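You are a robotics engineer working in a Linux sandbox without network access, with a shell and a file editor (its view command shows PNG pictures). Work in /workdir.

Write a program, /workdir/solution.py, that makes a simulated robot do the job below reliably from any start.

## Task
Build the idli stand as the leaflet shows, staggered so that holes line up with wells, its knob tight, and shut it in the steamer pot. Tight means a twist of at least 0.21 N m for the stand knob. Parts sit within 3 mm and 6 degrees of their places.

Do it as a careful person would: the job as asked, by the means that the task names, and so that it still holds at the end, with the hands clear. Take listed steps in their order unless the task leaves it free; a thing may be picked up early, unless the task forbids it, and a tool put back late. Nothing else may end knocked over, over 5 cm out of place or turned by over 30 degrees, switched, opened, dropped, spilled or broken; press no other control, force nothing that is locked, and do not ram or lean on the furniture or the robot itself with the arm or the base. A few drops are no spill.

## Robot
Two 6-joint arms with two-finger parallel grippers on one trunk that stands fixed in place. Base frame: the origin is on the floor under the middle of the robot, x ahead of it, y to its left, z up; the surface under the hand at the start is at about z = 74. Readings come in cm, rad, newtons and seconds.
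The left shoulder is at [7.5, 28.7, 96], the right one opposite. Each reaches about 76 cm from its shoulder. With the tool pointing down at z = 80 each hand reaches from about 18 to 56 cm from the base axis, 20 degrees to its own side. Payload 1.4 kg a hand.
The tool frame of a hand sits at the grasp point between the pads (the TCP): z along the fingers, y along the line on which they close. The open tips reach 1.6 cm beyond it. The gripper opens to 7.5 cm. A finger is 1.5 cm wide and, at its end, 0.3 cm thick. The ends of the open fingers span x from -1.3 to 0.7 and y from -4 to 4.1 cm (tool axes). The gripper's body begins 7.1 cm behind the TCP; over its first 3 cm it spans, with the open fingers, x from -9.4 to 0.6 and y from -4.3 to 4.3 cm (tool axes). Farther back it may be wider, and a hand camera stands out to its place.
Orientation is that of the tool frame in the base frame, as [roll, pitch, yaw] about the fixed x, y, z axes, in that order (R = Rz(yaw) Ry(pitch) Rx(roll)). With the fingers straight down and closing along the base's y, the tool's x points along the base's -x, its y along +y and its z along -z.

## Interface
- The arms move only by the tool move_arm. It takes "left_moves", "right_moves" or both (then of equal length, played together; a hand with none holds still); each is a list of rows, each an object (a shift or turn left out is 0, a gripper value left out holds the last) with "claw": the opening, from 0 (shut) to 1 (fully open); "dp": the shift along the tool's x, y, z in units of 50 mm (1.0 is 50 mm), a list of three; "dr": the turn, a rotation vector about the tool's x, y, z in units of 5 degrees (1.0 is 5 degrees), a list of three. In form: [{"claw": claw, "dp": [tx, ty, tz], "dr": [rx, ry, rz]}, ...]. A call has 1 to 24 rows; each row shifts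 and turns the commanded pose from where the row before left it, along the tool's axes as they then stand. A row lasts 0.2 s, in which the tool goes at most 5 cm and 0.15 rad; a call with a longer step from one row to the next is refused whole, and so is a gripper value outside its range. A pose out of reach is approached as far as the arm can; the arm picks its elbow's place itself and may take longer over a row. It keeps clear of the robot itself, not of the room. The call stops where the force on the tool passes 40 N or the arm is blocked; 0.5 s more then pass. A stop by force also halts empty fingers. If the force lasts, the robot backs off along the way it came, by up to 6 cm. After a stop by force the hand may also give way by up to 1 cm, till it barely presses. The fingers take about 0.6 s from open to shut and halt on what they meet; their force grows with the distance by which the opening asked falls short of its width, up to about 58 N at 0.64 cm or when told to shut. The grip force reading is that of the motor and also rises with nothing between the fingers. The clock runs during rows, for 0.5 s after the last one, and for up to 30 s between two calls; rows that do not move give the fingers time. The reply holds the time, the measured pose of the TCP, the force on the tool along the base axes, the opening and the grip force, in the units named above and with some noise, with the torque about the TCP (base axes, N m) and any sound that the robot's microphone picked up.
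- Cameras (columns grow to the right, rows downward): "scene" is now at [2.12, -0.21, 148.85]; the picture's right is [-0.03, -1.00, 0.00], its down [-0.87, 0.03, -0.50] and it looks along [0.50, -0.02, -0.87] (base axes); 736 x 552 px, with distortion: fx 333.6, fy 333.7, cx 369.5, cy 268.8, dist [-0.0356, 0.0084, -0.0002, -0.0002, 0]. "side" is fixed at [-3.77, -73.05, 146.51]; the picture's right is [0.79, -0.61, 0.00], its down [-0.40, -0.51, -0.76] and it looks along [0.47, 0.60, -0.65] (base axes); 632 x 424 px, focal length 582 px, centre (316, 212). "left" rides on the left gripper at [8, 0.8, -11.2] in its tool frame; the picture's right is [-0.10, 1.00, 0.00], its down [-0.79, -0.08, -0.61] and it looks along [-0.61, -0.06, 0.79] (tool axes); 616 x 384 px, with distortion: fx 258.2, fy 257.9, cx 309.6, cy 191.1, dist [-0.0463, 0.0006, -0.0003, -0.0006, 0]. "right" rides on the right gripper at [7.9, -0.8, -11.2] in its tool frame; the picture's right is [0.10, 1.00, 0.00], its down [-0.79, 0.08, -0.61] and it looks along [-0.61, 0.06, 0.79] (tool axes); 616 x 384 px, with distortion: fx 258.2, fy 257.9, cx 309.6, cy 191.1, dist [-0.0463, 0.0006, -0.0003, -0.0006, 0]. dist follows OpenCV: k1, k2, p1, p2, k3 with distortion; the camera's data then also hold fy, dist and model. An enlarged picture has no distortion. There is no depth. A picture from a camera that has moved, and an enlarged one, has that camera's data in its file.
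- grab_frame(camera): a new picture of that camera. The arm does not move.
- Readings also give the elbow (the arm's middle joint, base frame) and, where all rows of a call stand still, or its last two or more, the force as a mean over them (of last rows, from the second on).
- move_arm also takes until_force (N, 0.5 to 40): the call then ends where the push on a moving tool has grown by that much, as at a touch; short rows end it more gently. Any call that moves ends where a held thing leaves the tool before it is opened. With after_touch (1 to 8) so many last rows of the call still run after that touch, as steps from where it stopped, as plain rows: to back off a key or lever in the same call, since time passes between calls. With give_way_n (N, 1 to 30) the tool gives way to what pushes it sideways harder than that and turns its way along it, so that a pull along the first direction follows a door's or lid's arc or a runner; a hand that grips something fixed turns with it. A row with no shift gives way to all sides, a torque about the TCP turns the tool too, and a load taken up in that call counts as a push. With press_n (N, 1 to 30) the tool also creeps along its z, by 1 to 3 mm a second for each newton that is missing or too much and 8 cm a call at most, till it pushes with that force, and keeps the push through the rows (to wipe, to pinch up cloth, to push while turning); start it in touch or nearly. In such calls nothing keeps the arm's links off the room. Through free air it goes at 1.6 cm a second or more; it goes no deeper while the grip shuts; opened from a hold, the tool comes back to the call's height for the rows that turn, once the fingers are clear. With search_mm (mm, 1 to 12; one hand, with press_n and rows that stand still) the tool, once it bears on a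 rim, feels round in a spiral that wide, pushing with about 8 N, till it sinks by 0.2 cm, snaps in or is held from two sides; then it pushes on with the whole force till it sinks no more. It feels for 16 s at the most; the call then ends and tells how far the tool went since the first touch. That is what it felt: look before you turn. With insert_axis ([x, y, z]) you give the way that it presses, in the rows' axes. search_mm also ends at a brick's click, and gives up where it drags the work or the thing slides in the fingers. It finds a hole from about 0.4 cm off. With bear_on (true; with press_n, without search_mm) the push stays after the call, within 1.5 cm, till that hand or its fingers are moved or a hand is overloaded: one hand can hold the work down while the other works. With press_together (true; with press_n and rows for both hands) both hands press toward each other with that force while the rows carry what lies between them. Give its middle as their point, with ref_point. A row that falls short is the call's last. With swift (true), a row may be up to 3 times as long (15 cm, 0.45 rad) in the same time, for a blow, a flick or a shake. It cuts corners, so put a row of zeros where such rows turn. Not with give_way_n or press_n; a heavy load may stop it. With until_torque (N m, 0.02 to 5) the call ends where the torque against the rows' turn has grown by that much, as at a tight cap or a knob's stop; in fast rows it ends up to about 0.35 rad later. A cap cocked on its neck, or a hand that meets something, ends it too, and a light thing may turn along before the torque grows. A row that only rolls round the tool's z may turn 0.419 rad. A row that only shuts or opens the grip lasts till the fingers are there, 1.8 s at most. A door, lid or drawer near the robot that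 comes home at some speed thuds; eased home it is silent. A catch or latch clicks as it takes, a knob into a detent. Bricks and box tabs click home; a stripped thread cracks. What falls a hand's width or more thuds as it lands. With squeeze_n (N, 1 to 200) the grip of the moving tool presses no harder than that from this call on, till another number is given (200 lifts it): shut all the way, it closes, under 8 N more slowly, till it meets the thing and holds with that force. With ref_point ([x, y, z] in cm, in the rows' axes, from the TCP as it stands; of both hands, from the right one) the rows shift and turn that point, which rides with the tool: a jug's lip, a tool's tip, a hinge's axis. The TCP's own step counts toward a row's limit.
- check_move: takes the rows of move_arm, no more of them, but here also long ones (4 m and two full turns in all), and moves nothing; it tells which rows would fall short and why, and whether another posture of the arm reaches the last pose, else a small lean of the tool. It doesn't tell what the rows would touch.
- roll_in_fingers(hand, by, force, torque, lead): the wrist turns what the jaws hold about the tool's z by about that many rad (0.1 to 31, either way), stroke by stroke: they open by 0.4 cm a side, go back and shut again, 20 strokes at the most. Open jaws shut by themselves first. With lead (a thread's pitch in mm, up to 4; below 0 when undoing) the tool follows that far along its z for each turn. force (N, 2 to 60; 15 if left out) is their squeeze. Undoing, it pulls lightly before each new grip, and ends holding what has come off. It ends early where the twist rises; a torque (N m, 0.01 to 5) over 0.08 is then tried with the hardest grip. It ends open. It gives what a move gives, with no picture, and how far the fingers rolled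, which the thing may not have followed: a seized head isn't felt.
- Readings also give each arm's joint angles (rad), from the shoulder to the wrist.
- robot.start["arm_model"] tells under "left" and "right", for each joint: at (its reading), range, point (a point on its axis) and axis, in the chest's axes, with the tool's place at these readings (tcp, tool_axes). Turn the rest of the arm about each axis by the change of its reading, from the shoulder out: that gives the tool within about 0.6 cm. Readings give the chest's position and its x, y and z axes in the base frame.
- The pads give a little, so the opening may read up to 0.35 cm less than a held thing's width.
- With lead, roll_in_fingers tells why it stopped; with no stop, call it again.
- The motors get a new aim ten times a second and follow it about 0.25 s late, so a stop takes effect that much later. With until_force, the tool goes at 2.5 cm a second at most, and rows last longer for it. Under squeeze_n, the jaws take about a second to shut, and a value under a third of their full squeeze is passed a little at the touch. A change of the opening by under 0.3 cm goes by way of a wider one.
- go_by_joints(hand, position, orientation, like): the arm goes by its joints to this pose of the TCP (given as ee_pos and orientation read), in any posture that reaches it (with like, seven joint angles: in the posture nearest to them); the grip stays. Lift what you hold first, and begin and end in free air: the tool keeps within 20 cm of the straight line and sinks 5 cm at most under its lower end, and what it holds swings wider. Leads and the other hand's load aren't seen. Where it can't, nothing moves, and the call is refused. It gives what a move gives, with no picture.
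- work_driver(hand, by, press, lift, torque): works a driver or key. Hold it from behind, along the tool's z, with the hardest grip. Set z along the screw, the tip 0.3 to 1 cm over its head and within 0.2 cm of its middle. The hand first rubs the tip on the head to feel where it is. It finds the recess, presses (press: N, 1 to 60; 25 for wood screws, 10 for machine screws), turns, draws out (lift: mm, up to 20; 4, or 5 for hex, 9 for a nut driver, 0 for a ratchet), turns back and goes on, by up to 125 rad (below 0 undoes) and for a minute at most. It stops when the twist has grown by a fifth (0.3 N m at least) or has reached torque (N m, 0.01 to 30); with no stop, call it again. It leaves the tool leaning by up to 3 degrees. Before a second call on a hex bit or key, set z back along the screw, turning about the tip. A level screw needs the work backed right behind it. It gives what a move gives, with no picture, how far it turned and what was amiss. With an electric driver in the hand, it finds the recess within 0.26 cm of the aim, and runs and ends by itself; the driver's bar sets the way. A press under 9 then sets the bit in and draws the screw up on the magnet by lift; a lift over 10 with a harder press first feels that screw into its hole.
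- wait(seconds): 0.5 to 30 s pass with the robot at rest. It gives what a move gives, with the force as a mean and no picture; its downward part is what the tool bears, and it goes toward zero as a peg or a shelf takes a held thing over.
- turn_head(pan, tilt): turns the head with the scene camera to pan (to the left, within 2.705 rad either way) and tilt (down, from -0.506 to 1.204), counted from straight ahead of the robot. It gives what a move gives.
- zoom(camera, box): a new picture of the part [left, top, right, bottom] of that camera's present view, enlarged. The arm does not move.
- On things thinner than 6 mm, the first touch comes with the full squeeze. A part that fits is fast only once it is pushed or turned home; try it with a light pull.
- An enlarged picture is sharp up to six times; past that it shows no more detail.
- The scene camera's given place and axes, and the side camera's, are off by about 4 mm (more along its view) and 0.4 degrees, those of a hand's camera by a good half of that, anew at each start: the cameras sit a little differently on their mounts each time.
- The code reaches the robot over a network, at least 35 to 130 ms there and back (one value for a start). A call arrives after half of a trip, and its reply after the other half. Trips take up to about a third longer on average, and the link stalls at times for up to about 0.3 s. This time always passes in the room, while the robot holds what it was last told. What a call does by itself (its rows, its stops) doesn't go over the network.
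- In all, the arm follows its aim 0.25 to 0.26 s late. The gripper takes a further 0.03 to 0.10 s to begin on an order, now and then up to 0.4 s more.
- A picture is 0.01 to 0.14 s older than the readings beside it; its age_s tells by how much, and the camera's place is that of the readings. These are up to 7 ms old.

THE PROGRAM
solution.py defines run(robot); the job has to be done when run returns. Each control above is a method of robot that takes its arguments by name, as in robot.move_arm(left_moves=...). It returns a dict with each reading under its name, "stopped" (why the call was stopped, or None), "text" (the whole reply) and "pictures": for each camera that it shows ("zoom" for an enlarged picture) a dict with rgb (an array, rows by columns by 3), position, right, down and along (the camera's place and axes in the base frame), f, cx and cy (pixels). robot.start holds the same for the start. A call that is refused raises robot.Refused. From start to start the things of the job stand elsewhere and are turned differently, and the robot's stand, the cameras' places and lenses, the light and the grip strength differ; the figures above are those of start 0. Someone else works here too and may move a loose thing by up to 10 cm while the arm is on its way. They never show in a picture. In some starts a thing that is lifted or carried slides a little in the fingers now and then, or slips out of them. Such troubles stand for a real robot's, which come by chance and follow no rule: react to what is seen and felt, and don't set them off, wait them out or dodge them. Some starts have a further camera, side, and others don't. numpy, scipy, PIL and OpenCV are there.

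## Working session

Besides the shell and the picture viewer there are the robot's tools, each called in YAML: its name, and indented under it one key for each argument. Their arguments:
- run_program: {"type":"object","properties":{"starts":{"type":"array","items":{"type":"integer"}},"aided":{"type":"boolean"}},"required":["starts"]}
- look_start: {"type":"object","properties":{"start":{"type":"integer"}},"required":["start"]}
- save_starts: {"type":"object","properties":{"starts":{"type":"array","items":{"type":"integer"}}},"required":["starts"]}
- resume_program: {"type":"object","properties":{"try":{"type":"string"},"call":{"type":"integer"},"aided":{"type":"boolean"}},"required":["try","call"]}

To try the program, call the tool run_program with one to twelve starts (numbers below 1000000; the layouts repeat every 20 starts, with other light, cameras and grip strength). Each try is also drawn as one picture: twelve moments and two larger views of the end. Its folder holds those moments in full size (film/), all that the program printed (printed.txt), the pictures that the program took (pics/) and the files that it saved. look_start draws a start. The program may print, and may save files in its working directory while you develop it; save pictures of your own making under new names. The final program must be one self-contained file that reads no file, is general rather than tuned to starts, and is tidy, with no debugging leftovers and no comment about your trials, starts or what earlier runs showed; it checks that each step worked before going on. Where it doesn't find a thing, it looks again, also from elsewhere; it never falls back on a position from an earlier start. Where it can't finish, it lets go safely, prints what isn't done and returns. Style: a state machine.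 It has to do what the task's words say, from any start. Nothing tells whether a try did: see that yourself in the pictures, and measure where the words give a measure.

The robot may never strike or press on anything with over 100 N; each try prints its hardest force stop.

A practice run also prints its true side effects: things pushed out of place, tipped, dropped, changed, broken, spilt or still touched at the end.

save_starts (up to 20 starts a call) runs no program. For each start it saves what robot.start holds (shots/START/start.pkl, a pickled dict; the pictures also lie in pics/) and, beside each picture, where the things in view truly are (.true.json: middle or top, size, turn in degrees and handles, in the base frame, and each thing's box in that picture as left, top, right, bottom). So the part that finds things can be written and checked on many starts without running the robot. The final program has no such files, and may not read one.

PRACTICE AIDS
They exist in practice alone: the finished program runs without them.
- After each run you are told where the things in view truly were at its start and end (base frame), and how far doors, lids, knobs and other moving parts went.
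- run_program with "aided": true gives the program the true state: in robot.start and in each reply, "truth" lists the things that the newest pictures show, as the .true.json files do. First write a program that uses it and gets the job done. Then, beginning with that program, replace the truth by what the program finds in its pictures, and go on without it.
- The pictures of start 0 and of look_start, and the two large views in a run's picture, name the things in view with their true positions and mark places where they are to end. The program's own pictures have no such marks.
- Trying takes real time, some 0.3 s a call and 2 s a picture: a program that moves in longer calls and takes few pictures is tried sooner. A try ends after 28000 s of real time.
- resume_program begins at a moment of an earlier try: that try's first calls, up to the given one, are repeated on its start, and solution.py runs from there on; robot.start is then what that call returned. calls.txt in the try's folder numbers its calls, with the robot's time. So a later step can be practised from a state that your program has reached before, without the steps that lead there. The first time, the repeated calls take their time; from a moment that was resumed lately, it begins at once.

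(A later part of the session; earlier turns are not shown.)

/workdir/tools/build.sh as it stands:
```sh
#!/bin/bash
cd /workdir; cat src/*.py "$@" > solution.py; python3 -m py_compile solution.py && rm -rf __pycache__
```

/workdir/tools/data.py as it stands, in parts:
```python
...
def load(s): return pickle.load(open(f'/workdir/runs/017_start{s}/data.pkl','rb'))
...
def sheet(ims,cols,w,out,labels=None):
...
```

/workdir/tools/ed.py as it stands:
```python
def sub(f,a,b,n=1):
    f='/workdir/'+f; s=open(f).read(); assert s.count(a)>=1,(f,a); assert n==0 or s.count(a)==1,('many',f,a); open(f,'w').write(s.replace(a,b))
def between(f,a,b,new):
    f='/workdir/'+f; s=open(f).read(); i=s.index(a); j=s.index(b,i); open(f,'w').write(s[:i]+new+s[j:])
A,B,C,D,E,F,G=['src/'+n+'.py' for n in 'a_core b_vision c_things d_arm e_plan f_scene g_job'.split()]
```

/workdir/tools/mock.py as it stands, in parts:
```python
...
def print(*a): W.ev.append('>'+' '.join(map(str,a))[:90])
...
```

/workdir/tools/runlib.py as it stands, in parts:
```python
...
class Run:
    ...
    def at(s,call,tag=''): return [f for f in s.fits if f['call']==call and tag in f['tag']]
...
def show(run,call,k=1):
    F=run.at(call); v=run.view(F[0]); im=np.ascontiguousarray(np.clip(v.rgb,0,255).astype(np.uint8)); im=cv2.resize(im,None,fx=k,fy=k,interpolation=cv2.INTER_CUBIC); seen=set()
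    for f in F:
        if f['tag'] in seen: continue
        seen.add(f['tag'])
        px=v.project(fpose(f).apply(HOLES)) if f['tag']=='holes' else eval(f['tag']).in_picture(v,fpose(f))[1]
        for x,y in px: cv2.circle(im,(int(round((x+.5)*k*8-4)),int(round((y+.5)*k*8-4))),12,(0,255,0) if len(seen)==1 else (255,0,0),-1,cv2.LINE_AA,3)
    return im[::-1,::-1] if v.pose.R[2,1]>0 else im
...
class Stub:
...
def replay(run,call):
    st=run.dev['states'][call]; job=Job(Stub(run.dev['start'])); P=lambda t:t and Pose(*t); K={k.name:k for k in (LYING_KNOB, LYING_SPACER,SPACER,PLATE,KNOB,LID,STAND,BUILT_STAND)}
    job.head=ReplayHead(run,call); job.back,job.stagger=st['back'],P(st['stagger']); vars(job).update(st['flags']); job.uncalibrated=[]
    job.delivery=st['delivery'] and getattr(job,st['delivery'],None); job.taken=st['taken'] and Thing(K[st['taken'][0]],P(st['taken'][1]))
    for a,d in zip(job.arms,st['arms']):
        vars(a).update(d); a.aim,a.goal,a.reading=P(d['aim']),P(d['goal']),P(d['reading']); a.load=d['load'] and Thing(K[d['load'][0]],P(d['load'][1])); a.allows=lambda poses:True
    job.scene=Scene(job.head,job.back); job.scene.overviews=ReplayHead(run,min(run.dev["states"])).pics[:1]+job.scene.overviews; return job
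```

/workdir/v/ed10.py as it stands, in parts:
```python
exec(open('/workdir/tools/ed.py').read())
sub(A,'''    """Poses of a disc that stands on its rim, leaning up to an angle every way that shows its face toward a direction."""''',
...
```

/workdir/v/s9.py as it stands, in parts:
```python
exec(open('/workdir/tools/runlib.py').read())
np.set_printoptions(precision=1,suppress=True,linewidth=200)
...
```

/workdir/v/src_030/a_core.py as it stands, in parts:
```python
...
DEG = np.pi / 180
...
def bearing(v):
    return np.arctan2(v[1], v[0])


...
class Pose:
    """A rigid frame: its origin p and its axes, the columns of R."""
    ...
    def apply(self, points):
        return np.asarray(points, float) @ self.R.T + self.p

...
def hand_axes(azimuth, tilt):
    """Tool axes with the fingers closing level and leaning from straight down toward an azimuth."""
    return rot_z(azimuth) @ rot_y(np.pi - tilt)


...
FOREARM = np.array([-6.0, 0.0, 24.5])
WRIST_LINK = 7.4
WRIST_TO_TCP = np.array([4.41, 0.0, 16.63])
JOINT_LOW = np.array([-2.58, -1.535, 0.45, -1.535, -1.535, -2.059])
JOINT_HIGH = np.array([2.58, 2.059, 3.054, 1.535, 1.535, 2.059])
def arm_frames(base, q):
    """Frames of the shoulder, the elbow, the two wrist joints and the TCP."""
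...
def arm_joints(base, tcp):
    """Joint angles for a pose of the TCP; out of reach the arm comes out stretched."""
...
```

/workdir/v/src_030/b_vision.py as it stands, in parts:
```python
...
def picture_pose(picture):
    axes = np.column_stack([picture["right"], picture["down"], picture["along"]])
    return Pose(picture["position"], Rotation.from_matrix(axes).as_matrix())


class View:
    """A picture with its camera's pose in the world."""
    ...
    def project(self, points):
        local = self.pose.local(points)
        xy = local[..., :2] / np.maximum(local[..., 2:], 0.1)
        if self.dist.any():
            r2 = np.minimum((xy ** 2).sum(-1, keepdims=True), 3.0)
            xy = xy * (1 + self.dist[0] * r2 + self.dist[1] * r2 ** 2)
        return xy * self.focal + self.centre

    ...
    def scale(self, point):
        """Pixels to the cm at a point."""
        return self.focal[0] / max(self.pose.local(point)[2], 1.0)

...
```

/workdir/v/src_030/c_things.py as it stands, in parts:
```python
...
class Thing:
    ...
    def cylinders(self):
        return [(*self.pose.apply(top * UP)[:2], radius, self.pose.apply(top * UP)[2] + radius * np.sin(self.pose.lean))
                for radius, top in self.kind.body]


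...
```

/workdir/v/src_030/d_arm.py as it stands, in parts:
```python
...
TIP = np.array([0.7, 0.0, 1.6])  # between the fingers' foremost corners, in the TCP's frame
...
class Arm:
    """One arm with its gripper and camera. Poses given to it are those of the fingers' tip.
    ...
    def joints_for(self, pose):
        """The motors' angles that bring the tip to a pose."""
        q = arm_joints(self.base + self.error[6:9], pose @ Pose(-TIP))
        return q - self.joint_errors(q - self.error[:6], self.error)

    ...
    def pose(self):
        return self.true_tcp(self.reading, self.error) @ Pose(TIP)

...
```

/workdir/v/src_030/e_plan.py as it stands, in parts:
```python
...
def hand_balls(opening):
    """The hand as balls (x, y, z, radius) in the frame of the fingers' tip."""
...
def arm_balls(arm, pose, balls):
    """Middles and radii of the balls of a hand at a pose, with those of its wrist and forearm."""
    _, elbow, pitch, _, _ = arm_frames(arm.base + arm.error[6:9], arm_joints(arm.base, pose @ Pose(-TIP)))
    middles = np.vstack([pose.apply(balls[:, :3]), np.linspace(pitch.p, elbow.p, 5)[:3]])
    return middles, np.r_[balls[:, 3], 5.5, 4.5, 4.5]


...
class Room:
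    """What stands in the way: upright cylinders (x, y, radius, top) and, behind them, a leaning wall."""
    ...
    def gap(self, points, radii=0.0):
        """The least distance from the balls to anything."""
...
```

```bash
cd /workdir; cat > v/f1.py <<'E'
exec(open('/workdir/tools/runlib.py').read())
np.set_printoptions(precision=1,suppress=True,linewidth=200)
R=Run('030_start201'); j=replay(R,381); sc=j.scene; arm=j.arms[1]
print(arm.base,[(t.kind.name,t.p) for t in sc.things])
def rep(tag,p,swing,tilt,pot=None):
    d=bearing(np.array(p)-arm.base); pose=Pose(p,hand_axes(d+swing*DEG,tilt*DEG))
    q=arm.joints_for(pose); sh,el,pi,wr,tcp=arm_frames(arm.base+arm.error[6:9],arm_joints(arm.base,pose@Pose(-TIP)))
    print(tag,'q',np.round(q,2),'elbow',el.p,'pitch',pi.p,'wrist',wr.p)
    m,r=arm_balls(arm,pose,hand_balls(4.5))
    for t in [sc.pot]+sc.handles+[sc.lid]:
        room=Room([t],200); room.cylinders=room.cylinders[:-2]
        g=[room.gap(m[i:i+1]+[0,0,0],r[i]) for i in range(len(m)-6,len(m))]
        print('   ',t.kind.name,np.round(g,1))
rep('391 goal',[19.73,-30.6,79.33],-15.8,-32)
rep('391 true',[22.32,-30.76,80.7],-15.8,-39.3)
rep('391 true',[22.32,-30.76,80.7],-15.8,-24.7)
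rep('403',[19.97,-30.52,79.76],-23.7,-32)
rep('450',[19.74,-30.79,78.04],-23.7,-32)
rep('468',[19.5,-30.91,76.31],-31.6,-32)
E
python3 v/f1.py
```

```text
[  6. -30.  96.] [('pot', array([ 48.9, -37.1,  74. ])), ('lid', array([ 32.3, -50.6,  73.9])), ('stand', array([ 44.2, -14.3,  74. ])), ('plate', array([ 44.2, -14.3,  87.5])), ('knob', array([ 20.4, -30.8,  74.2])), ('pot handle', array([ 43.8, -28.8,  74. ])), ('pot handle', array([ 40.9, -31.4,  74. ])), ('pot handle', array([ 54. , -45.5,  74. ])), ('pot handle', array([ 56.8, -42.9,  74. ]))]
391 goal q [-0.2  0.6  2.1  1.1 -0.1  0.1] elbow [ 19.6 -32.7 118.3] pitch [ 34.7 -35.5  98.2] wrist [ 30.9 -34.8  92. ]
    pot [ 3.4  5.3  2.9  4.6 11.9 16. ]
    pot handle [ 3.4  7.9  6.5  8.4 14.4 16. ]
    pot handle [ 3.4  4.3  3.3  6.4 13.2 16. ]
    pot handle [ 3.4 10.4 11.5 13.8 14.4 16. ]
    pot handle [ 3.4 10.4 11.5 13.8 14.4 16. ]
    lid [ 3.4 10.4 11.5 13.8 14.4 16. ]
391 true q [-0.2  0.8  1.8  1.3 -0.1  0.1] elbow [ 22.8 -33.2 115.9] pitch [ 39.5 -36.3  97.2] wrist [ 34.9 -35.5  91.4]
    pot [ 7.4  1.6 -1.   2.2  8.6 14.6]
    pot handle [ 7.4  5.   3.8  6.  12.1 16.9]
    pot handle [ 7.4  1.2  0.8  4.6 10.6 16.1]
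    pot handle [ 7.4 14.1 13.2 12.1 17.  16.9]
    pot handle [ 7.4 14.1 14.6 13.3 17.  16.9]
    lid [ 7.4 10.7 12.1 15.5 17.  16.9]
391 true q [-0.1  0.5  2.   1.1 -0.1  0.1] elbow [ 17.3 -32.  119.6] pitch [ 34.9 -34.9 101.7] wrist [ 31.9 -34.4  95. ]
    pot [ 4.9  4.3  3.8  7.7 14.7 17.7]
    pot handle [ 4.9  7.4  7.3 11.  16.2 17.7]
    pot handle [ 4.9  4.1  4.8  9.5 16.  17.7]
    pot handle [ 4.9 11.8 13.  15.6 16.2 17.7]
    pot handle [ 4.9 11.8 13.  15.6 16.2 17.7]
    lid [ 4.9 11.8 13.  15.6 16.2 17.7]
403 q [-0.2  0.6  2.1  1.1 -0.1  0.2] elbow [ 19.  -33.6 118.5] pitch [ 34.2 -37.3  98.7] wrist [ 30.5 -36.4  92.4]
    pot [ 3.9  5.5  3.3  5.2 12.5 16. ]
    pot handle [ 3.9  8.9  7.8  9.8 14.3 16. ]
    pot handle [ 3.9  5.2  4.5  7.5 14.1 16. ]
    pot handle [ 3.9 10.1 11.1 13.5 14.3 16. ]
    pot handle [ 3.9 10.1 11.1 13.5 14.3 16. ]
    lid [ 3.9 10.1 11.1 13.5 14.3 16. ]
450 q [-0.2  0.6  2.1  1.  -0.1  0.2] elbow [ 20.1 -34.2 117.8] pitch [ 33.8 -38.   97. ] wrist [ 30.1 -36.9  90.7]
    pot [ 2.4  5.8  3.2  4.1 11.3 15.1]
    pot handle [ 2.4  9.3  7.8  9.1 13.3 15.1]
    pot handle [ 2.4  5.5  4.2  6.4 13.  15.1]
    pot handle [ 2.4  9.7 10.6 12.5 13.3 15.1]
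    pot handle [ 2.4  9.7 10.6 12.5 13.3 15.1]
    lid [ 2.4  9.  10.3 12.5 13.3 15.1]
468 q [-0.3  0.7  2.1  0.9 -0.2  0.2] elbow [ 20.5 -35.8 117.1] pitch [ 32.4 -40.1  95.3] wrist [ 28.8 -38.8  88.9]
    pot [ 1.1  6.9  4.5  4.1 10.8 13.9]
    pot handle [ 1.1  8.6  9.3 10.2 11.6 13.9]
    pot handle [ 1.1  7.3  5.8  7.  11.6 13.9]
    pot handle [ 1.1  8.6  9.3 10.5 11.6 13.9]
    pot handle [ 1.1  8.6  9.3 10.5 11.6 13.9]
    lid [ 1.1  6.8  7.8 10.5 11.6 13.9]
```

```bash
cd /workdir; python3 - <<'E'
import cv2
a=cv2.imread('runs/030_start201/film/07_396s.png'); b=cv2.imread('runs/030_start201/film/02_67s.png'); c=cv2.imread('start0/pics/000_side.png')
print(a.shape,c.shape)
import numpy as np
h=552
f=lambda x:cv2.resize(x,(int(x.shape[1]*h/x.shape[0]),h))
cv2.imwrite('v/a.png',np.hstack([f(a),f(c)]))
E
ls runs/030_start201/pics | sed -n 1,8p
```

```text
(400, 640, 3) (424, 632, 3)
000_left.json
000_left.png
000_right.json
000_right.png
000_scene.json
000_scene.png
000_side.json
000_side.png
```

View /workdir/v/a.png

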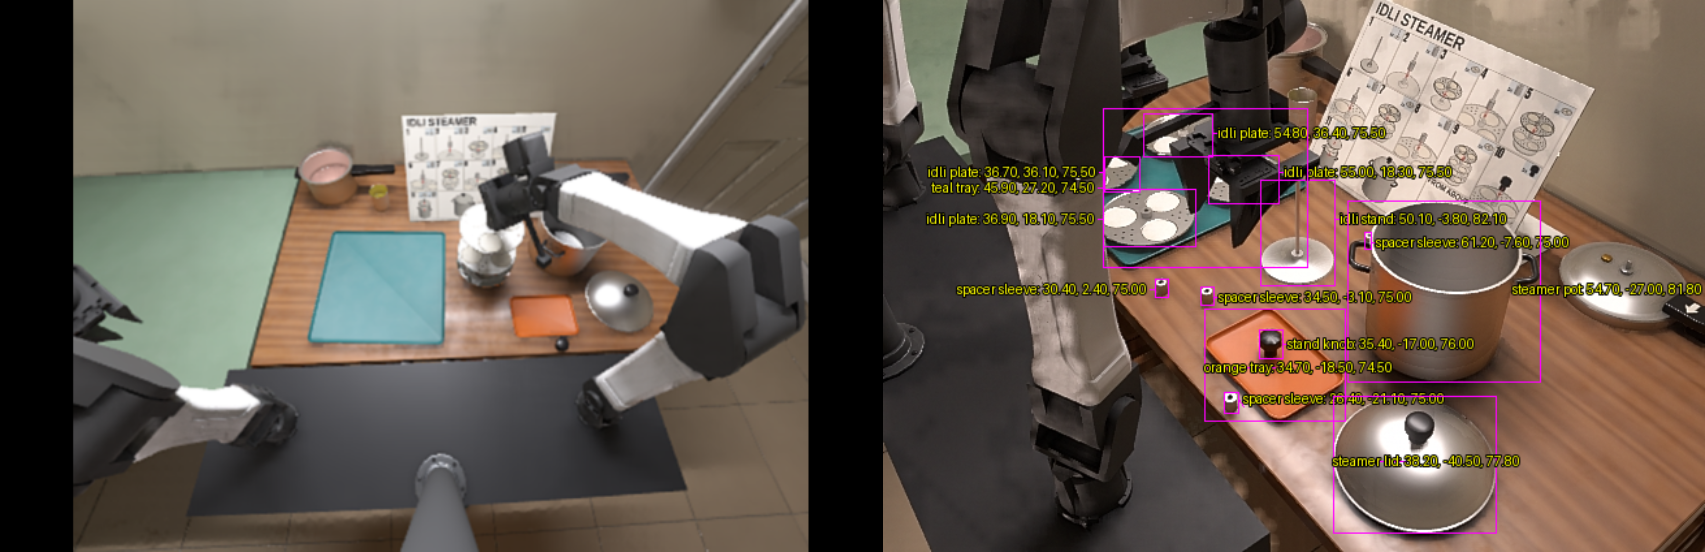

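```bash
cd /workdir; cat > v/f2.py <<'E'
exec(open('/workdir/tools/runlib.py').read())
ims=[]
for n in range(20):
    s=pickle.load(open(f'shots/{n}/start.pkl','rb'))
    for cam in ('side','scene'):
        if cam not in s['pictures'] or (cam=='scene' and n not in (1,5,9)) or len(ims)>=6: continue
        pic=s['pictures'][cam]; v=View(pic,picture_pose(pic)); k=2
        im=cv2.resize(np.clip(255*(v.rgb/255.)**0.55,0,255).astype(np.uint8),None,fx=k,fy=k,interpolation=cv2.INTER_CUBIC)
        for side in ('left','right'):
            arm=Arm(Stub(s),side); m,r=arm_balls(arm,arm.pose,hand_balls(7.5))
            for p,q in zip(m,r):
                if q>2: cv2.circle(im,tuple(int(x) for x in v.project(p)*k),int(q*v.scale(p)*k),(0,255,0),1,cv2.LINE_AA)
        ims.append(im)
sheet(ims,2,900,'v/a.png')
E
python3 v/f2.py
```

```text
(no output)
```

View /workdir/v/a.png

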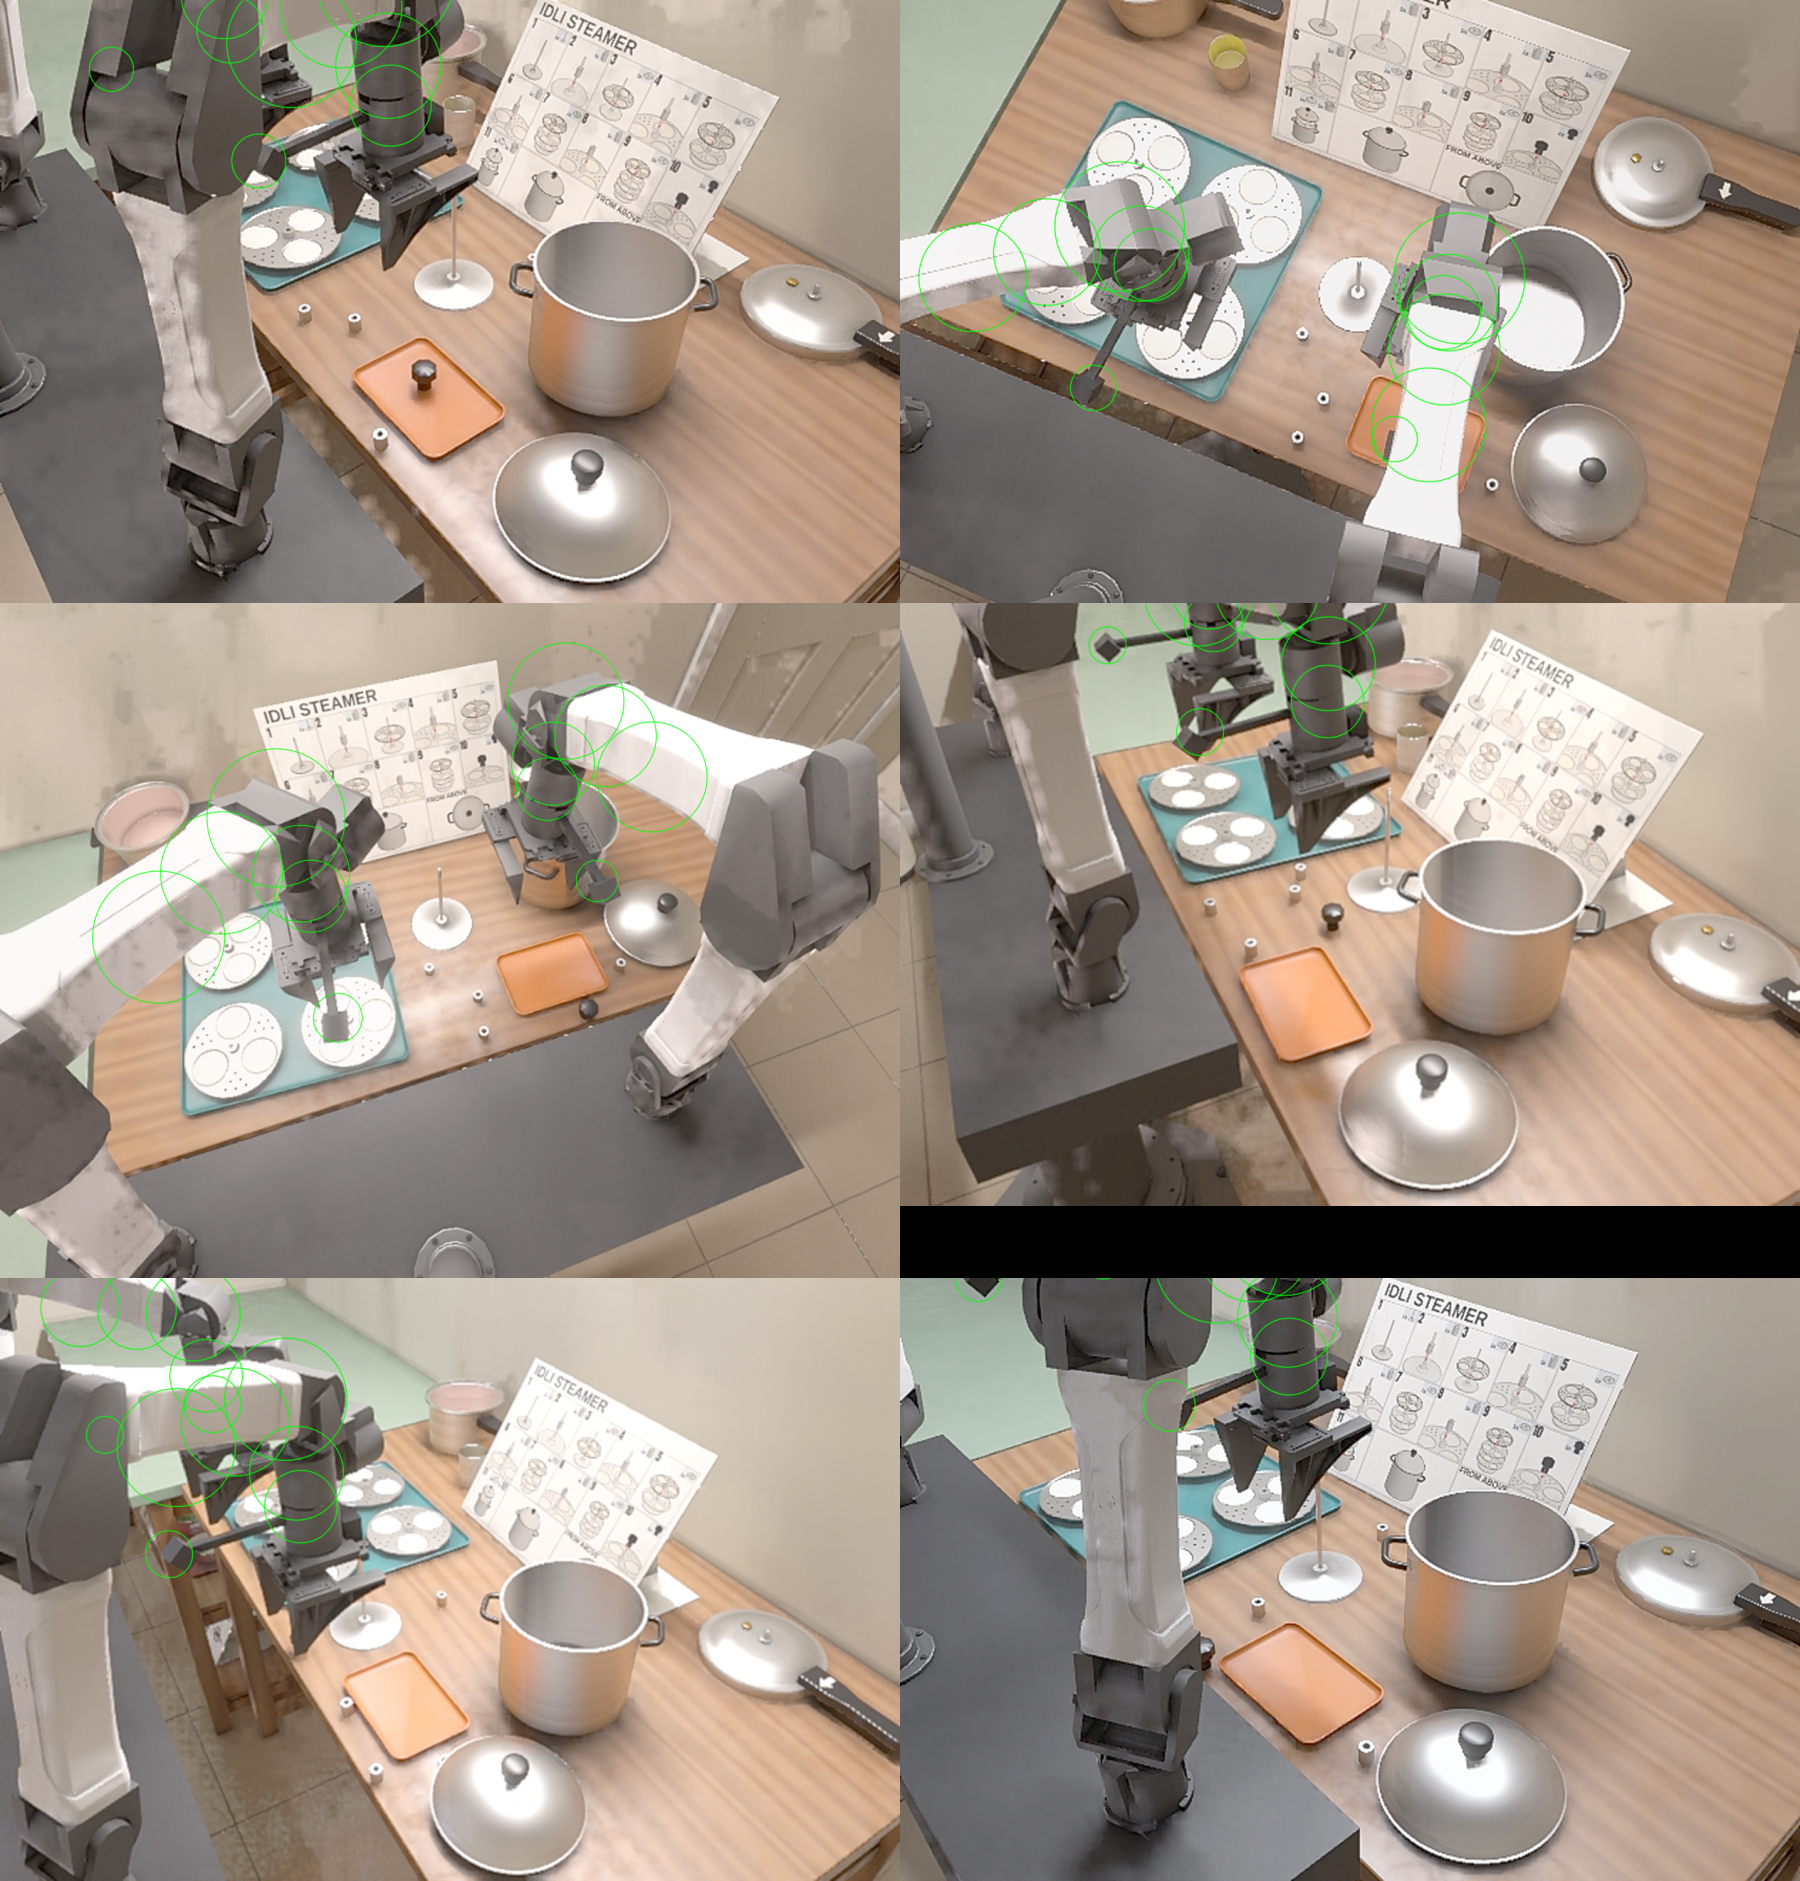

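```bash
cd /workdir; cat > v/ed11.py <<'E'
exec(open('/workdir/tools/ed.py').read())
sub(E,'''    """Middles and radii of the balls of a hand at a pose, with those of its wrist and forearm."""
    _, elbow, pitch, _, _ = arm_frames(arm.base + arm.error[6:9], arm_joints(arm.base, pose @ Pose(-TIP)))
    middles = np.vstack([pose.apply(balls[:, :3]), np.linspace(pitch.p, elbow.p, 5)[:3]])
    return middles, np.r_[balls[:, 3], 5.5, 4.5, 4.5]
''','''    """Middles and radii of the balls of a hand at a pose, with those of the wrist's motor and the forearm."""
    _, elbow, pitch, _, _ = arm_frames(arm.base + arm.error[6:9], arm_joints(arm.base, pose @ Pose(-TIP)))
    middles = np.vstack([pose.apply(balls[:, :3]), pitch.apply(WRIST_MOTOR), np.linspace(pitch.p, elbow.p, 5)[:3]])
    return middles, np.r_[balls[:, 3], 4.7, 5.5, 4.5, 4.5]
''')
sub(A,'''WRIST_LINK = 7.4
''','''WRIST_LINK = 7.4
WRIST_MOTOR = np.array([-6.2, 0.0, WRIST_LINK])
''')
E
python3 v/ed11.py; tools/build.sh; sed -i 's/range(len(m)-6,len(m))/range(len(m)-4,len(m)-3)/' v/f1.py; python3 v/f1.py | grep -v -E 'lid|handle'; python3 v/f2.py; python3 - <<'E'
import cv2
a=cv2.imread('/workdir/v/a.png'); cv2.imwrite('/workdir/v/b.png',__import__('numpy').vstack([__import__('numpy').hstack([a[100:420,1000:1600],a[620:940,150:750]]),__import__('numpy').hstack([a[1300:1620,50:650],a[600:920,1000:1600]])]))
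E
```

```text
391 goal q [-0.2  0.6  2.1  1.1 -0.1  0.1] elbow [ 19.6 -32.7 118.3] pitch [ 34.7 -35.5  98.2] wrist [ 30.9 -34.8  92. ]
    pot [-0.9]
391 true q [-0.2  0.8  1.8  1.3 -0.1  0.1] elbow [ 22.8 -33.2 115.9] pitch [ 39.5 -36.3  97.2] wrist [ 34.9 -35.5  91.4]
    pot [-4.5]
391 true q [-0.1  0.5  2.   1.1 -0.1  0.1] elbow [ 17.3 -32.  119.6] pitch [ 34.9 -34.9 101.7] wrist [ 31.9 -34.4  95. ]
    pot [-0.9]
403 q [-0.2  0.6  2.1  1.1 -0.1  0.2] elbow [ 19.  -33.6 118.5] pitch [ 34.2 -37.3  98.7] wrist [ 30.5 -36.4  92.4]
    pot [-0.5]
450 q [-0.2  0.6  2.1  1.  -0.1  0.2] elbow [ 20.1 -34.2 117.8] pitch [ 33.8 -38.   97. ] wrist [ 30.1 -36.9  90.7]
    pot [-0.1]
468 q [-0.3  0.7  2.1  0.9 -0.2  0.2] elbow [ 20.5 -35.8 117.1] pitch [ 32.4 -40.1  95.3] wrist [ 28.8 -38.8  88.9]
    pot [1.7]
```

View /workdir/v/b.png

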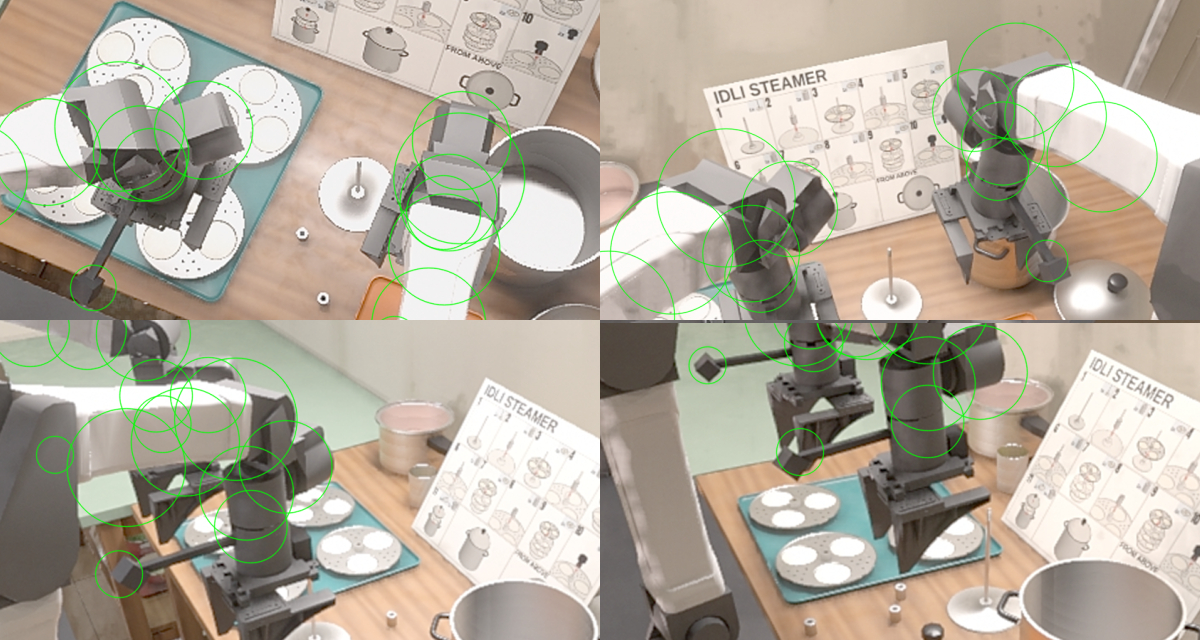

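```bash
cd /workdir; grep -l 'leant' runs/02[2-9]*/log.txt runs/030*/log.txt; grep -h 'leant' runs/02[2-9]*/log.txt | cut -c1-200 | head; echo; grep -h '  ! ' runs/02[6-9]*/log.txt runs/030*/log.txt | sed -E 's/[0-9]+/N/g' | cut -c1-170 | sort | uniq -c | sort -rn | head -20; for s in 200 210 211; do echo $s; grep -B7 -A9 'recover' runs/030_start$s/log.txt | cut -c1-170; done
```

```text
runs/030_start201/log.txt

     17   ! N check_move None ["right hand would fall short: row N (row N: the arm would meet the robot's body; short by N.N cm and N.N rad; no clear posture reaches the last pos
      8   ! N check_move None ["left hand would fall short: row N (row N: the arm would meet the robot's body; short by N.N cm and N.N rad; no clear posture reaches the last pose
      7   ! N move_arm stopped in row N (left hand): the held thing left the tool; the commanded pose is now the measured one ['stopped in row N (left hand): the held thing left 
      4   ! N move_arm None ['the right forearm leant on something, up to N N']
      2   ! N move_arm stopped in row N (right hand): the held thing left the tool; the commanded pose is now the measured one ['stopped in row N (right hand): the held thing lef
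      1   ! N move_arm stopped in row N (right hand): the arm was blocked; the commanded pose is now the measured one ['the right forearm leant on something, up to N N', 'stopped
      1   ! N move_arm stopped in row N (right hand): the arm was blocked (forearm on something outside); the commanded pose is now the measured one ['the right forearm leant on 
      1   ! N move_arm None ["left hand out of reach, approached as far as the arm can: row N (row N: the arm would meet the robot's body; short by N.N cm and N.N rad)"]
200
    grip 540 opening 2.79 [38.74 -0.94 90.66] lag [ 0.12 -0.04 -0.11 -0.36  0.07 -0.04] F [ 1.9 -0.1 -0.1] T [ 0.13 -0.08  0.02]
== screw call 540 t 604 real 1509 cpu 49
    turn -180 541 [37.97 -0.92 90.56] lag [ 0.07  0.61 -0.01  1.65  0.14 -1.21] F [-5.5 -6.1  0.1] T [-0.04 -0.05  0.25]
    release 542 opening 5.21 [38.2  -0.38 90.69] lag [-0.17  0.08 -0.14 -0.24  0.15 -0.46] F [-4.6 -4.8 -2. ] T [-0.01 -0.05  0.04]
    turn 180 543 [38.56 -0.67 90.49] lag [-0.01 -0.19  0.06 -0.17 -0.26 -0.16] F [-8.2 -6.7 -3.2] T [ 0.01 -0.03 -0.06]
      fit PLATE.outline pic 544 moved [-0.62 -0.31 -0.04] lean 1.1 yaw -46 share 0.28
      fit PLATE.outline pic 545 moved [-0.68 -0.29 -0.09] lean 0.6 yaw -47 share 0.36
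== recover call 545 t 616 real 1551 cpu 49 the plate is not where it was
    bear 0.0 545 [38.64 -0.65 90.54] lag [-0.1  -0.21  0.01 -0.26 -0.23 -0.28] F [-8.2 -6.7 -3.2] T [ 0.01 -0.03 -0.06]
    release 546 opening 6.70 [38.67 -0.67 90.39] lag [-0.13 -0.19  0.16 -0.23  0.18 -0.15] F [2.5 1.1 0.8] T [0.02 0.03 0.01]
    slide 547 [38.62 -0.87 93.76] lag [-0.08  0.    0.02 -0.24  0.18 -0.15] F [-3.8 -3.2 -2.2] T [-0.01 -0.05 -0.03]
== look call 547 t 618 real 1555 cpu 49
    state at call 549
    scene tiers 4 top_spacer False covered False plates 0 spacers 0 knob False
       stand [38.46 -1.31 74.  ] yaw 0 lean 0.0
       plate [38.48 -1.31 87.47] yaw 58 lean 0.0
       knob [38.41 -1.32 88.72] yaw 0 lean 0.0
210
    scene tiers 3 top_spacer True covered False plates 1 spacers 0 knob True
       plate [48.99 -1.94 84.13] yaw 50 lean 0.2
== pick call 370 t 336 real 785 cpu 40
    plate [35.69 34.61 75.41] left [29.9   8.76 75.81 15.08 32.99] -> thread
    settle 371 [35.69 34.47 78.89] lag [-0.14  0.08 -0.08  0.08  0.05 -0.12] F [1.3 0.5 1.7] T [-0.03  0.05 -0.01] trim [0. 0. 0.]
      fit PLATE.outline pic 372 moved [-0.18  0.15 -0.12] lean 0.5 yaw -11 share 0.33
      fit PLATE.outline pic 373 moved [-0.05  0.19 -0.13] lean 0.6 yaw -13 share 0.33
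== recover call 373 t 342 real 792 cpu 40 the plate is not where it was
    bear 0.0 373 [35.69 34.52 79.  ] lag [-0.14  0.03 -0.2   0.14  0.1  -0.05] F [1.3 0.5 1.7] T [-0.03  0.05 -0.01]
    release 374 opening 4.79 [35.6  34.59 78.75] lag [-0.06 -0.04  0.06  0.08  0.06 -0.23] F [-0.2  0.1  1.4] T [-0.04  0.02  0.03]
== look call 374 t 344 real 793 cpu 40
    state at call 375
    scene tiers 3 top_spacer True covered False plates 1 spacers 0 knob True
       plate [48.99 -1.94 84.13] yaw 50 lean 0.2
       plate [39.19 26.98 75.41] yaw -60 lean 0.0
== pick call 387 t 348 real 818 cpu 42
    plate [39.19 26.98 75.41] left [33.17 -5.25 75.81 15.07 33.  ] -> thread
211
    grip 496 opening 2.84 [ 46.16 -11.5   90.42] lag [ 0.06 -0.01  0.12 -0.07  0.04 -0.  ] F [ 0.9 -0.1  0.1] T [ 0.01 -0.07 -0.01]
== screw call 496 t 646 real 1519 cpu 50
    turn -150 497 [ 45.31 -10.79  90.45] lag [ 0.29  0.43  0.08  1.09 -0.59 -0.84] F [-5.7 -4.  -0.2] T [-0.03  0.07  0.2 ]
    release 498 opening 5.21 [ 45.62 -10.39  90.41] lag [-0.02  0.02  0.13 -0.16  0.06 -0.09] F [5.4 3.4 1.2] T [-0.06  0.06  0.04]
    turn 150 499 [ 45.94 -10.69  90.57] lag [ 0.28 -0.03 -0.03 -0.31 -0.21 -0.05] F [-11.7  -2.1  -3.1] T [-0.02 -0.06 -0.05]
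      fit PLATE.outline pic 500 moved [-0.12  0.03  0.47] lean 2.3 yaw -73 share 0.23
      fit PLATE.outline pic 501 moved [-0.19 -0.17  0.63] lean 1.6 yaw -73 share 0.23
== recover call 501 t 656 real 1551 cpu 50 the plate is not where it was
    bear 0.0 501 [ 45.95 -10.7   90.6 ] lag [ 0.27 -0.01 -0.07 -0.14 -0.12 -0.21] F [-11.7  -2.1  -3.1] T [-0.02 -0.06 -0.05]
    release 502 opening 6.73 [ 46.   -10.67  90.57] lag [ 0.23 -0.04 -0.03 -0.07 -0.03  0.27] F [-2.1 -1.2 -0.4] T [0.02 0.   0.02]
    slide 503 [ 46.03 -10.72  93.95] lag [ 0.2   0.   -0.07 -0.06 -0.02  0.15] F [-8.7 -2.1 -4.3] T [-0.03 -0.08 -0.03]
== look call 503 t 659 real 1556 cpu 50
    state at call 505
    scene tiers 4 top_spacer False covered False plates 0 spacers 0 knob False
       plate [ 45.79 -11.1   87.56] yaw -58 lean 0.1
       knob [ 45.83 -11.14  88.66] yaw -0 lean 0.0
== reach_knob call 512 t 667 real 1588 cpu 52
```

```bash
cd /workdir; cat > v/f3.py <<'E'
exec(open('/workdir/tools/runlib.py').read())
ims=[]
for n,cs in (('030_start200',(539,544,545)),('030_start211',(495,500,501))):
    R=Run(n)
    for c in cs: ims.append(show(R,c,1)); print(n,c,[(f['tag'],round(f['share'],2)) for f in R.at(c)])
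sheet(ims,3,600,'v/a.png')
E
python3 v/f3.py; grep -E 'fit PLATE|^== (screw|tighten|reach)|turn -|sight' runs/030_start200/log.txt | sed -n '/reach_knob/,$p' | cut -c1-150 | head -70
```

```text
== reach_knob call 471 t 427 real 1043 cpu 46
      fit PLATE.outline pic 473 moved [-0.02 -0.12 -0.23] lean 0.2 yaw -4 share 0.80
    sight plate [38.28 -0.64 87.25] off [-0.02 -0.12 -0.23] 
      fit PLATE.outline pic 476 moved [ 0.03  0.08 -0.13] lean 0.5 yaw -4 share 0.62
    sight plate [38.31 -0.51 87.23] off [ 0.03  0.08 -0.13] 
== screw call 477 t 441 real 1063 cpu 47
    turn -180 478 [37.86 -0.34 90.46] lag [ 0.18  0.04  0.07  0.43 -0.3  -0.66] F [-1.  -2.2  2.4] T [-0.18  0.24  0.06]
      fit PLATE.outline pic 481 moved [ 0.09  0.02 -0.12] lean 0.5 yaw -4 share 0.58
    sight plate [38.38 -0.56 87.25] off [ 0.09  0.02 -0.12] 
== screw call 482 t 455 real 1092 cpu 47
    turn -180 483 [37.95 -0.39 90.43] lag [ 0.08  0.09  0.12  0.48 -0.18 -0.9 ] F [-5.  -5.   0.8] T [-0.18  0.21  0.13]
      fit PLATE.outline pic 486 moved [ 0.15  0.03 -0.12] lean 0.5 yaw -5 share 0.64
    sight plate [38.44 -0.55 87.24] off [ 0.15  0.03 -0.12] 
== screw call 487 t 470 real 1126 cpu 47
    turn -180 488 [38.09 -0.49 90.34] lag [-0.05  0.18  0.21  0.67 -0.31 -0.33] F [-6.2 -6.1  0.6] T [0.02 0.   0.04]
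      fit PLATE.outline pic 491 moved [ 0.13  0.06 -0.13] lean 0.3 yaw -5 share 0.62
    sight plate [38.41 -0.53 87.24] off [ 0.13  0.06 -0.13] 
== screw call 492 t 484 real 1163 cpu 47
    turn -180 493 [38.05 -0.44 90.35] lag [-0.02  0.13  0.19  0.69 -0.16 -0.64] F [-6.8 -6.1  0.3] T [-0.13  0.18  0.12]
      fit PLATE.outline pic 496 moved [ 0.13  0.07 -0.11] lean 0.4 yaw -5 share 0.62
    sight plate [38.41 -0.51 87.25] off [ 0.13  0.07 -0.11] 
== screw call 497 t 497 real 1199 cpu 47
    turn -180 498 [38.12 -0.51 90.36] lag [-0.09  0.21  0.19  0.56 -0.19 -0.25] F [-6.6 -5.5 -0.8] T [-0.15  0.11  0.  ]
      fit PLATE.outline pic 501 moved [ 0.16  0.03 -0.14] lean 0.4 yaw -5 share 0.65
    sight plate [38.45 -0.55 87.22] off [ 0.16  0.03 -0.14] 
== screw call 502 t 512 real 1238 cpu 48
    turn -180 503 [38.04 -0.47 90.41] lag [-0.    0.16  0.11  0.66  0.05 -0.46] F [-3.9 -5.4  0.2] T [-0.15  0.23  0.09]
      fit PLATE.outline pic 506 moved [ 0.18  0.01 -0.13] lean 0.6 yaw -6 share 0.64
    sight plate [38.47 -0.57 87.24] off [ 0.18  0.01 -0.13] 
== screw call 507 t 526 real 1281 cpu 48
    turn -180 508 [38.09 -0.55 90.41] lag [-0.06  0.25  0.13  0.73  0.24 -0.88] F [ 0.1 -0.9  2.8] T [-0.19  0.3   0.11]
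      fit PLATE.outline pic 511 moved [ 0.2  -0.01 -0.14] lean 0.3 yaw -6 share 0.63
    sight plate [38.49 -0.6  87.23] off [ 0.2  -0.01 -0.14] 
== screw call 514 t 542 real 1327 cpu 48
    turn -180 515 [38.01 -0.46 90.39] lag [ 0.02  0.16  0.14  0.41 -0.18 -0.91] F [-3.  -2.4  2.2] T [-0.21  0.2   0.07]
      fit PLATE.outline pic 518 moved [ 0.24 -0.02 -0.11] lean 0.4 yaw -7 share 0.62
    sight plate [38.53 -0.6  87.25] off [ 0.24 -0.02 -0.11] 
== screw call 519 t 556 real 1369 cpu 48
    turn -180 520 [38.1  -0.58 90.44] lag [-0.07  0.28  0.12  0.74  0.41 -0.63] F [6.5 5.1 5. ] T [-0.28  0.27  0.12]
      fit PLATE.outline pic 523 moved [ 0.22 -0.05 -0.12] lean 0.6 yaw -7 share 0.62
    sight plate [38.51 -0.63 87.24] off [ 0.22 -0.05 -0.12] 
== screw call 526 t 572 real 1410 cpu 49
    turn -180 527 [38.03 -0.55 90.53] lag [ 0.01  0.24  0.02  0.65  0.33 -0.51] F [-3.3 -2.8  2.5] T [-0.27  0.22  0.11]
      fit PLATE.outline pic 530 moved [ 0.29 -0.07 -0.13] lean 0.5 yaw -8 share 0.64
    sight plate [38.57 -0.65 87.23] off [ 0.29 -0.07 -0.13] 
== screw call 533 t 588 real 1455 cpu 49
    turn -180 534 [37.99 -0.47 90.48] lag [ 0.04  0.17  0.05  0.4   0.19 -0.64] F [-1.1 -2.9  2.1] T [-0.16  0.3   0.11]
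      fit PLATE.outline pic 537 moved [ 0.31 -0.11 -0.11] lean 0.6 yaw -8 share 0.55
    sight plate [38.6  -0.7  87.25] off [ 0.31 -0.11 -0.11] 
== screw call 540 t 604 real 1509 cpu 49
    turn -180 541 [37.97 -0.92 90.56] lag [ 0.07  0.61 -0.01  1.65  0.14 -1.21] F [-5.5 -6.1  0.1] T [-0.04 -0.05  0.25]
      fit PLATE.outline pic 544 moved [-0.62 -0.31 -0.04] lean 1.1 yaw -46 share 0.28
      fit PLATE.outline pic 545 moved [-0.68 -0.29 -0.09] lean 0.6 yaw -47 share 0.36
== reach_knob call 560 t 628 real 1599 cpu 51
      fit PLATE.outline pic 563 moved [ 0.08 -0.24 -0.27] lean 0.4 yaw 58 share 0.79
    sight plate [38.56 -1.55 87.19] off [ 0.08 -0.24 -0.27] 
      fit PLATE.outline pic 566 moved [-0.05  0.19 -0.09] lean 0.4 yaw 58 share 0.62
    sight plate [38.47 -1.23 87.24] off [-0.05  0.19 -0.09] 
== screw call 568 t 645 real 1625 cpu 51
    turn -180 569 [37.95 -1.2  90.27] lag [ 0.32  0.05  0.27  0.47 -0.35 -1.16] F [-3.2 -4.  -0.5] T [0.02 0.06 0.2 ]
      fit PLATE.outline pic 572 moved [-0.19 -0.02 -0.12] lean 0.5 yaw 5 share 0.62
    sight plate [38.33 -1.45 87.21] off [-0.19 -0.02 -0.12] 
== tighten call 575 t 660 real 1665 cpu 51
    turn -8 581 [38.4  -1.85 90.21] lag [ 0.14  0.09  0.3   0.29 -0.24 -1.31] F [ 1.5  0.7 21.8] T [-0.15  0.02  0.26]
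    turn -8 582 [38.37 -1.92 90.21] lag [ 0.13  0.13  0.3   0.37 -0.15 -1.55] F [ 1.3  0.8 21.1] T [-0.14  0.19  0.3 ]
    turn -8 583 [38.3  -1.84 90.21] lag [ 0.14  0.03  0.3   0.41 -0.12 -1.85] F [ 1.8  0.5 21.2] T [0.01 0.03 0.33]
    turn -8 584 [38.31 -1.88 90.24] lag [ 0.08  0.06  0.27  0.46 -0.19 -2.34] F [-0.1 -0.4 21.2] T [ 0.06 -0.13  0.4 ]
    turn -8 585 [38.19 -1.83 90.26] lag [ 0.15  0.    0.25  0.53 -0.06 -2.77] F [-0.1 -1.9 19.6] T [0.09 0.01 0.56]
    sight built stand [38.37 -1.68 88.51] off [ 0.11 -0.22 -0.29] 
      fit PLATE.outline pic 617 moved [-0.01  0.48  0.39] lean 1.0 yaw -36 share 0.79Traceback (most recent call last):
  File "/workdir/v/f3.py", line 5, in <module>
    for c in cs: ims.append(show(R,c,1)); print(n,c,[(f['tag'],round(f['share'],2)) for f in R.at(c)])
                            ~~~~^^^^^^^
  File "<string>", line 16, in show
IndexError: list index out of range
```

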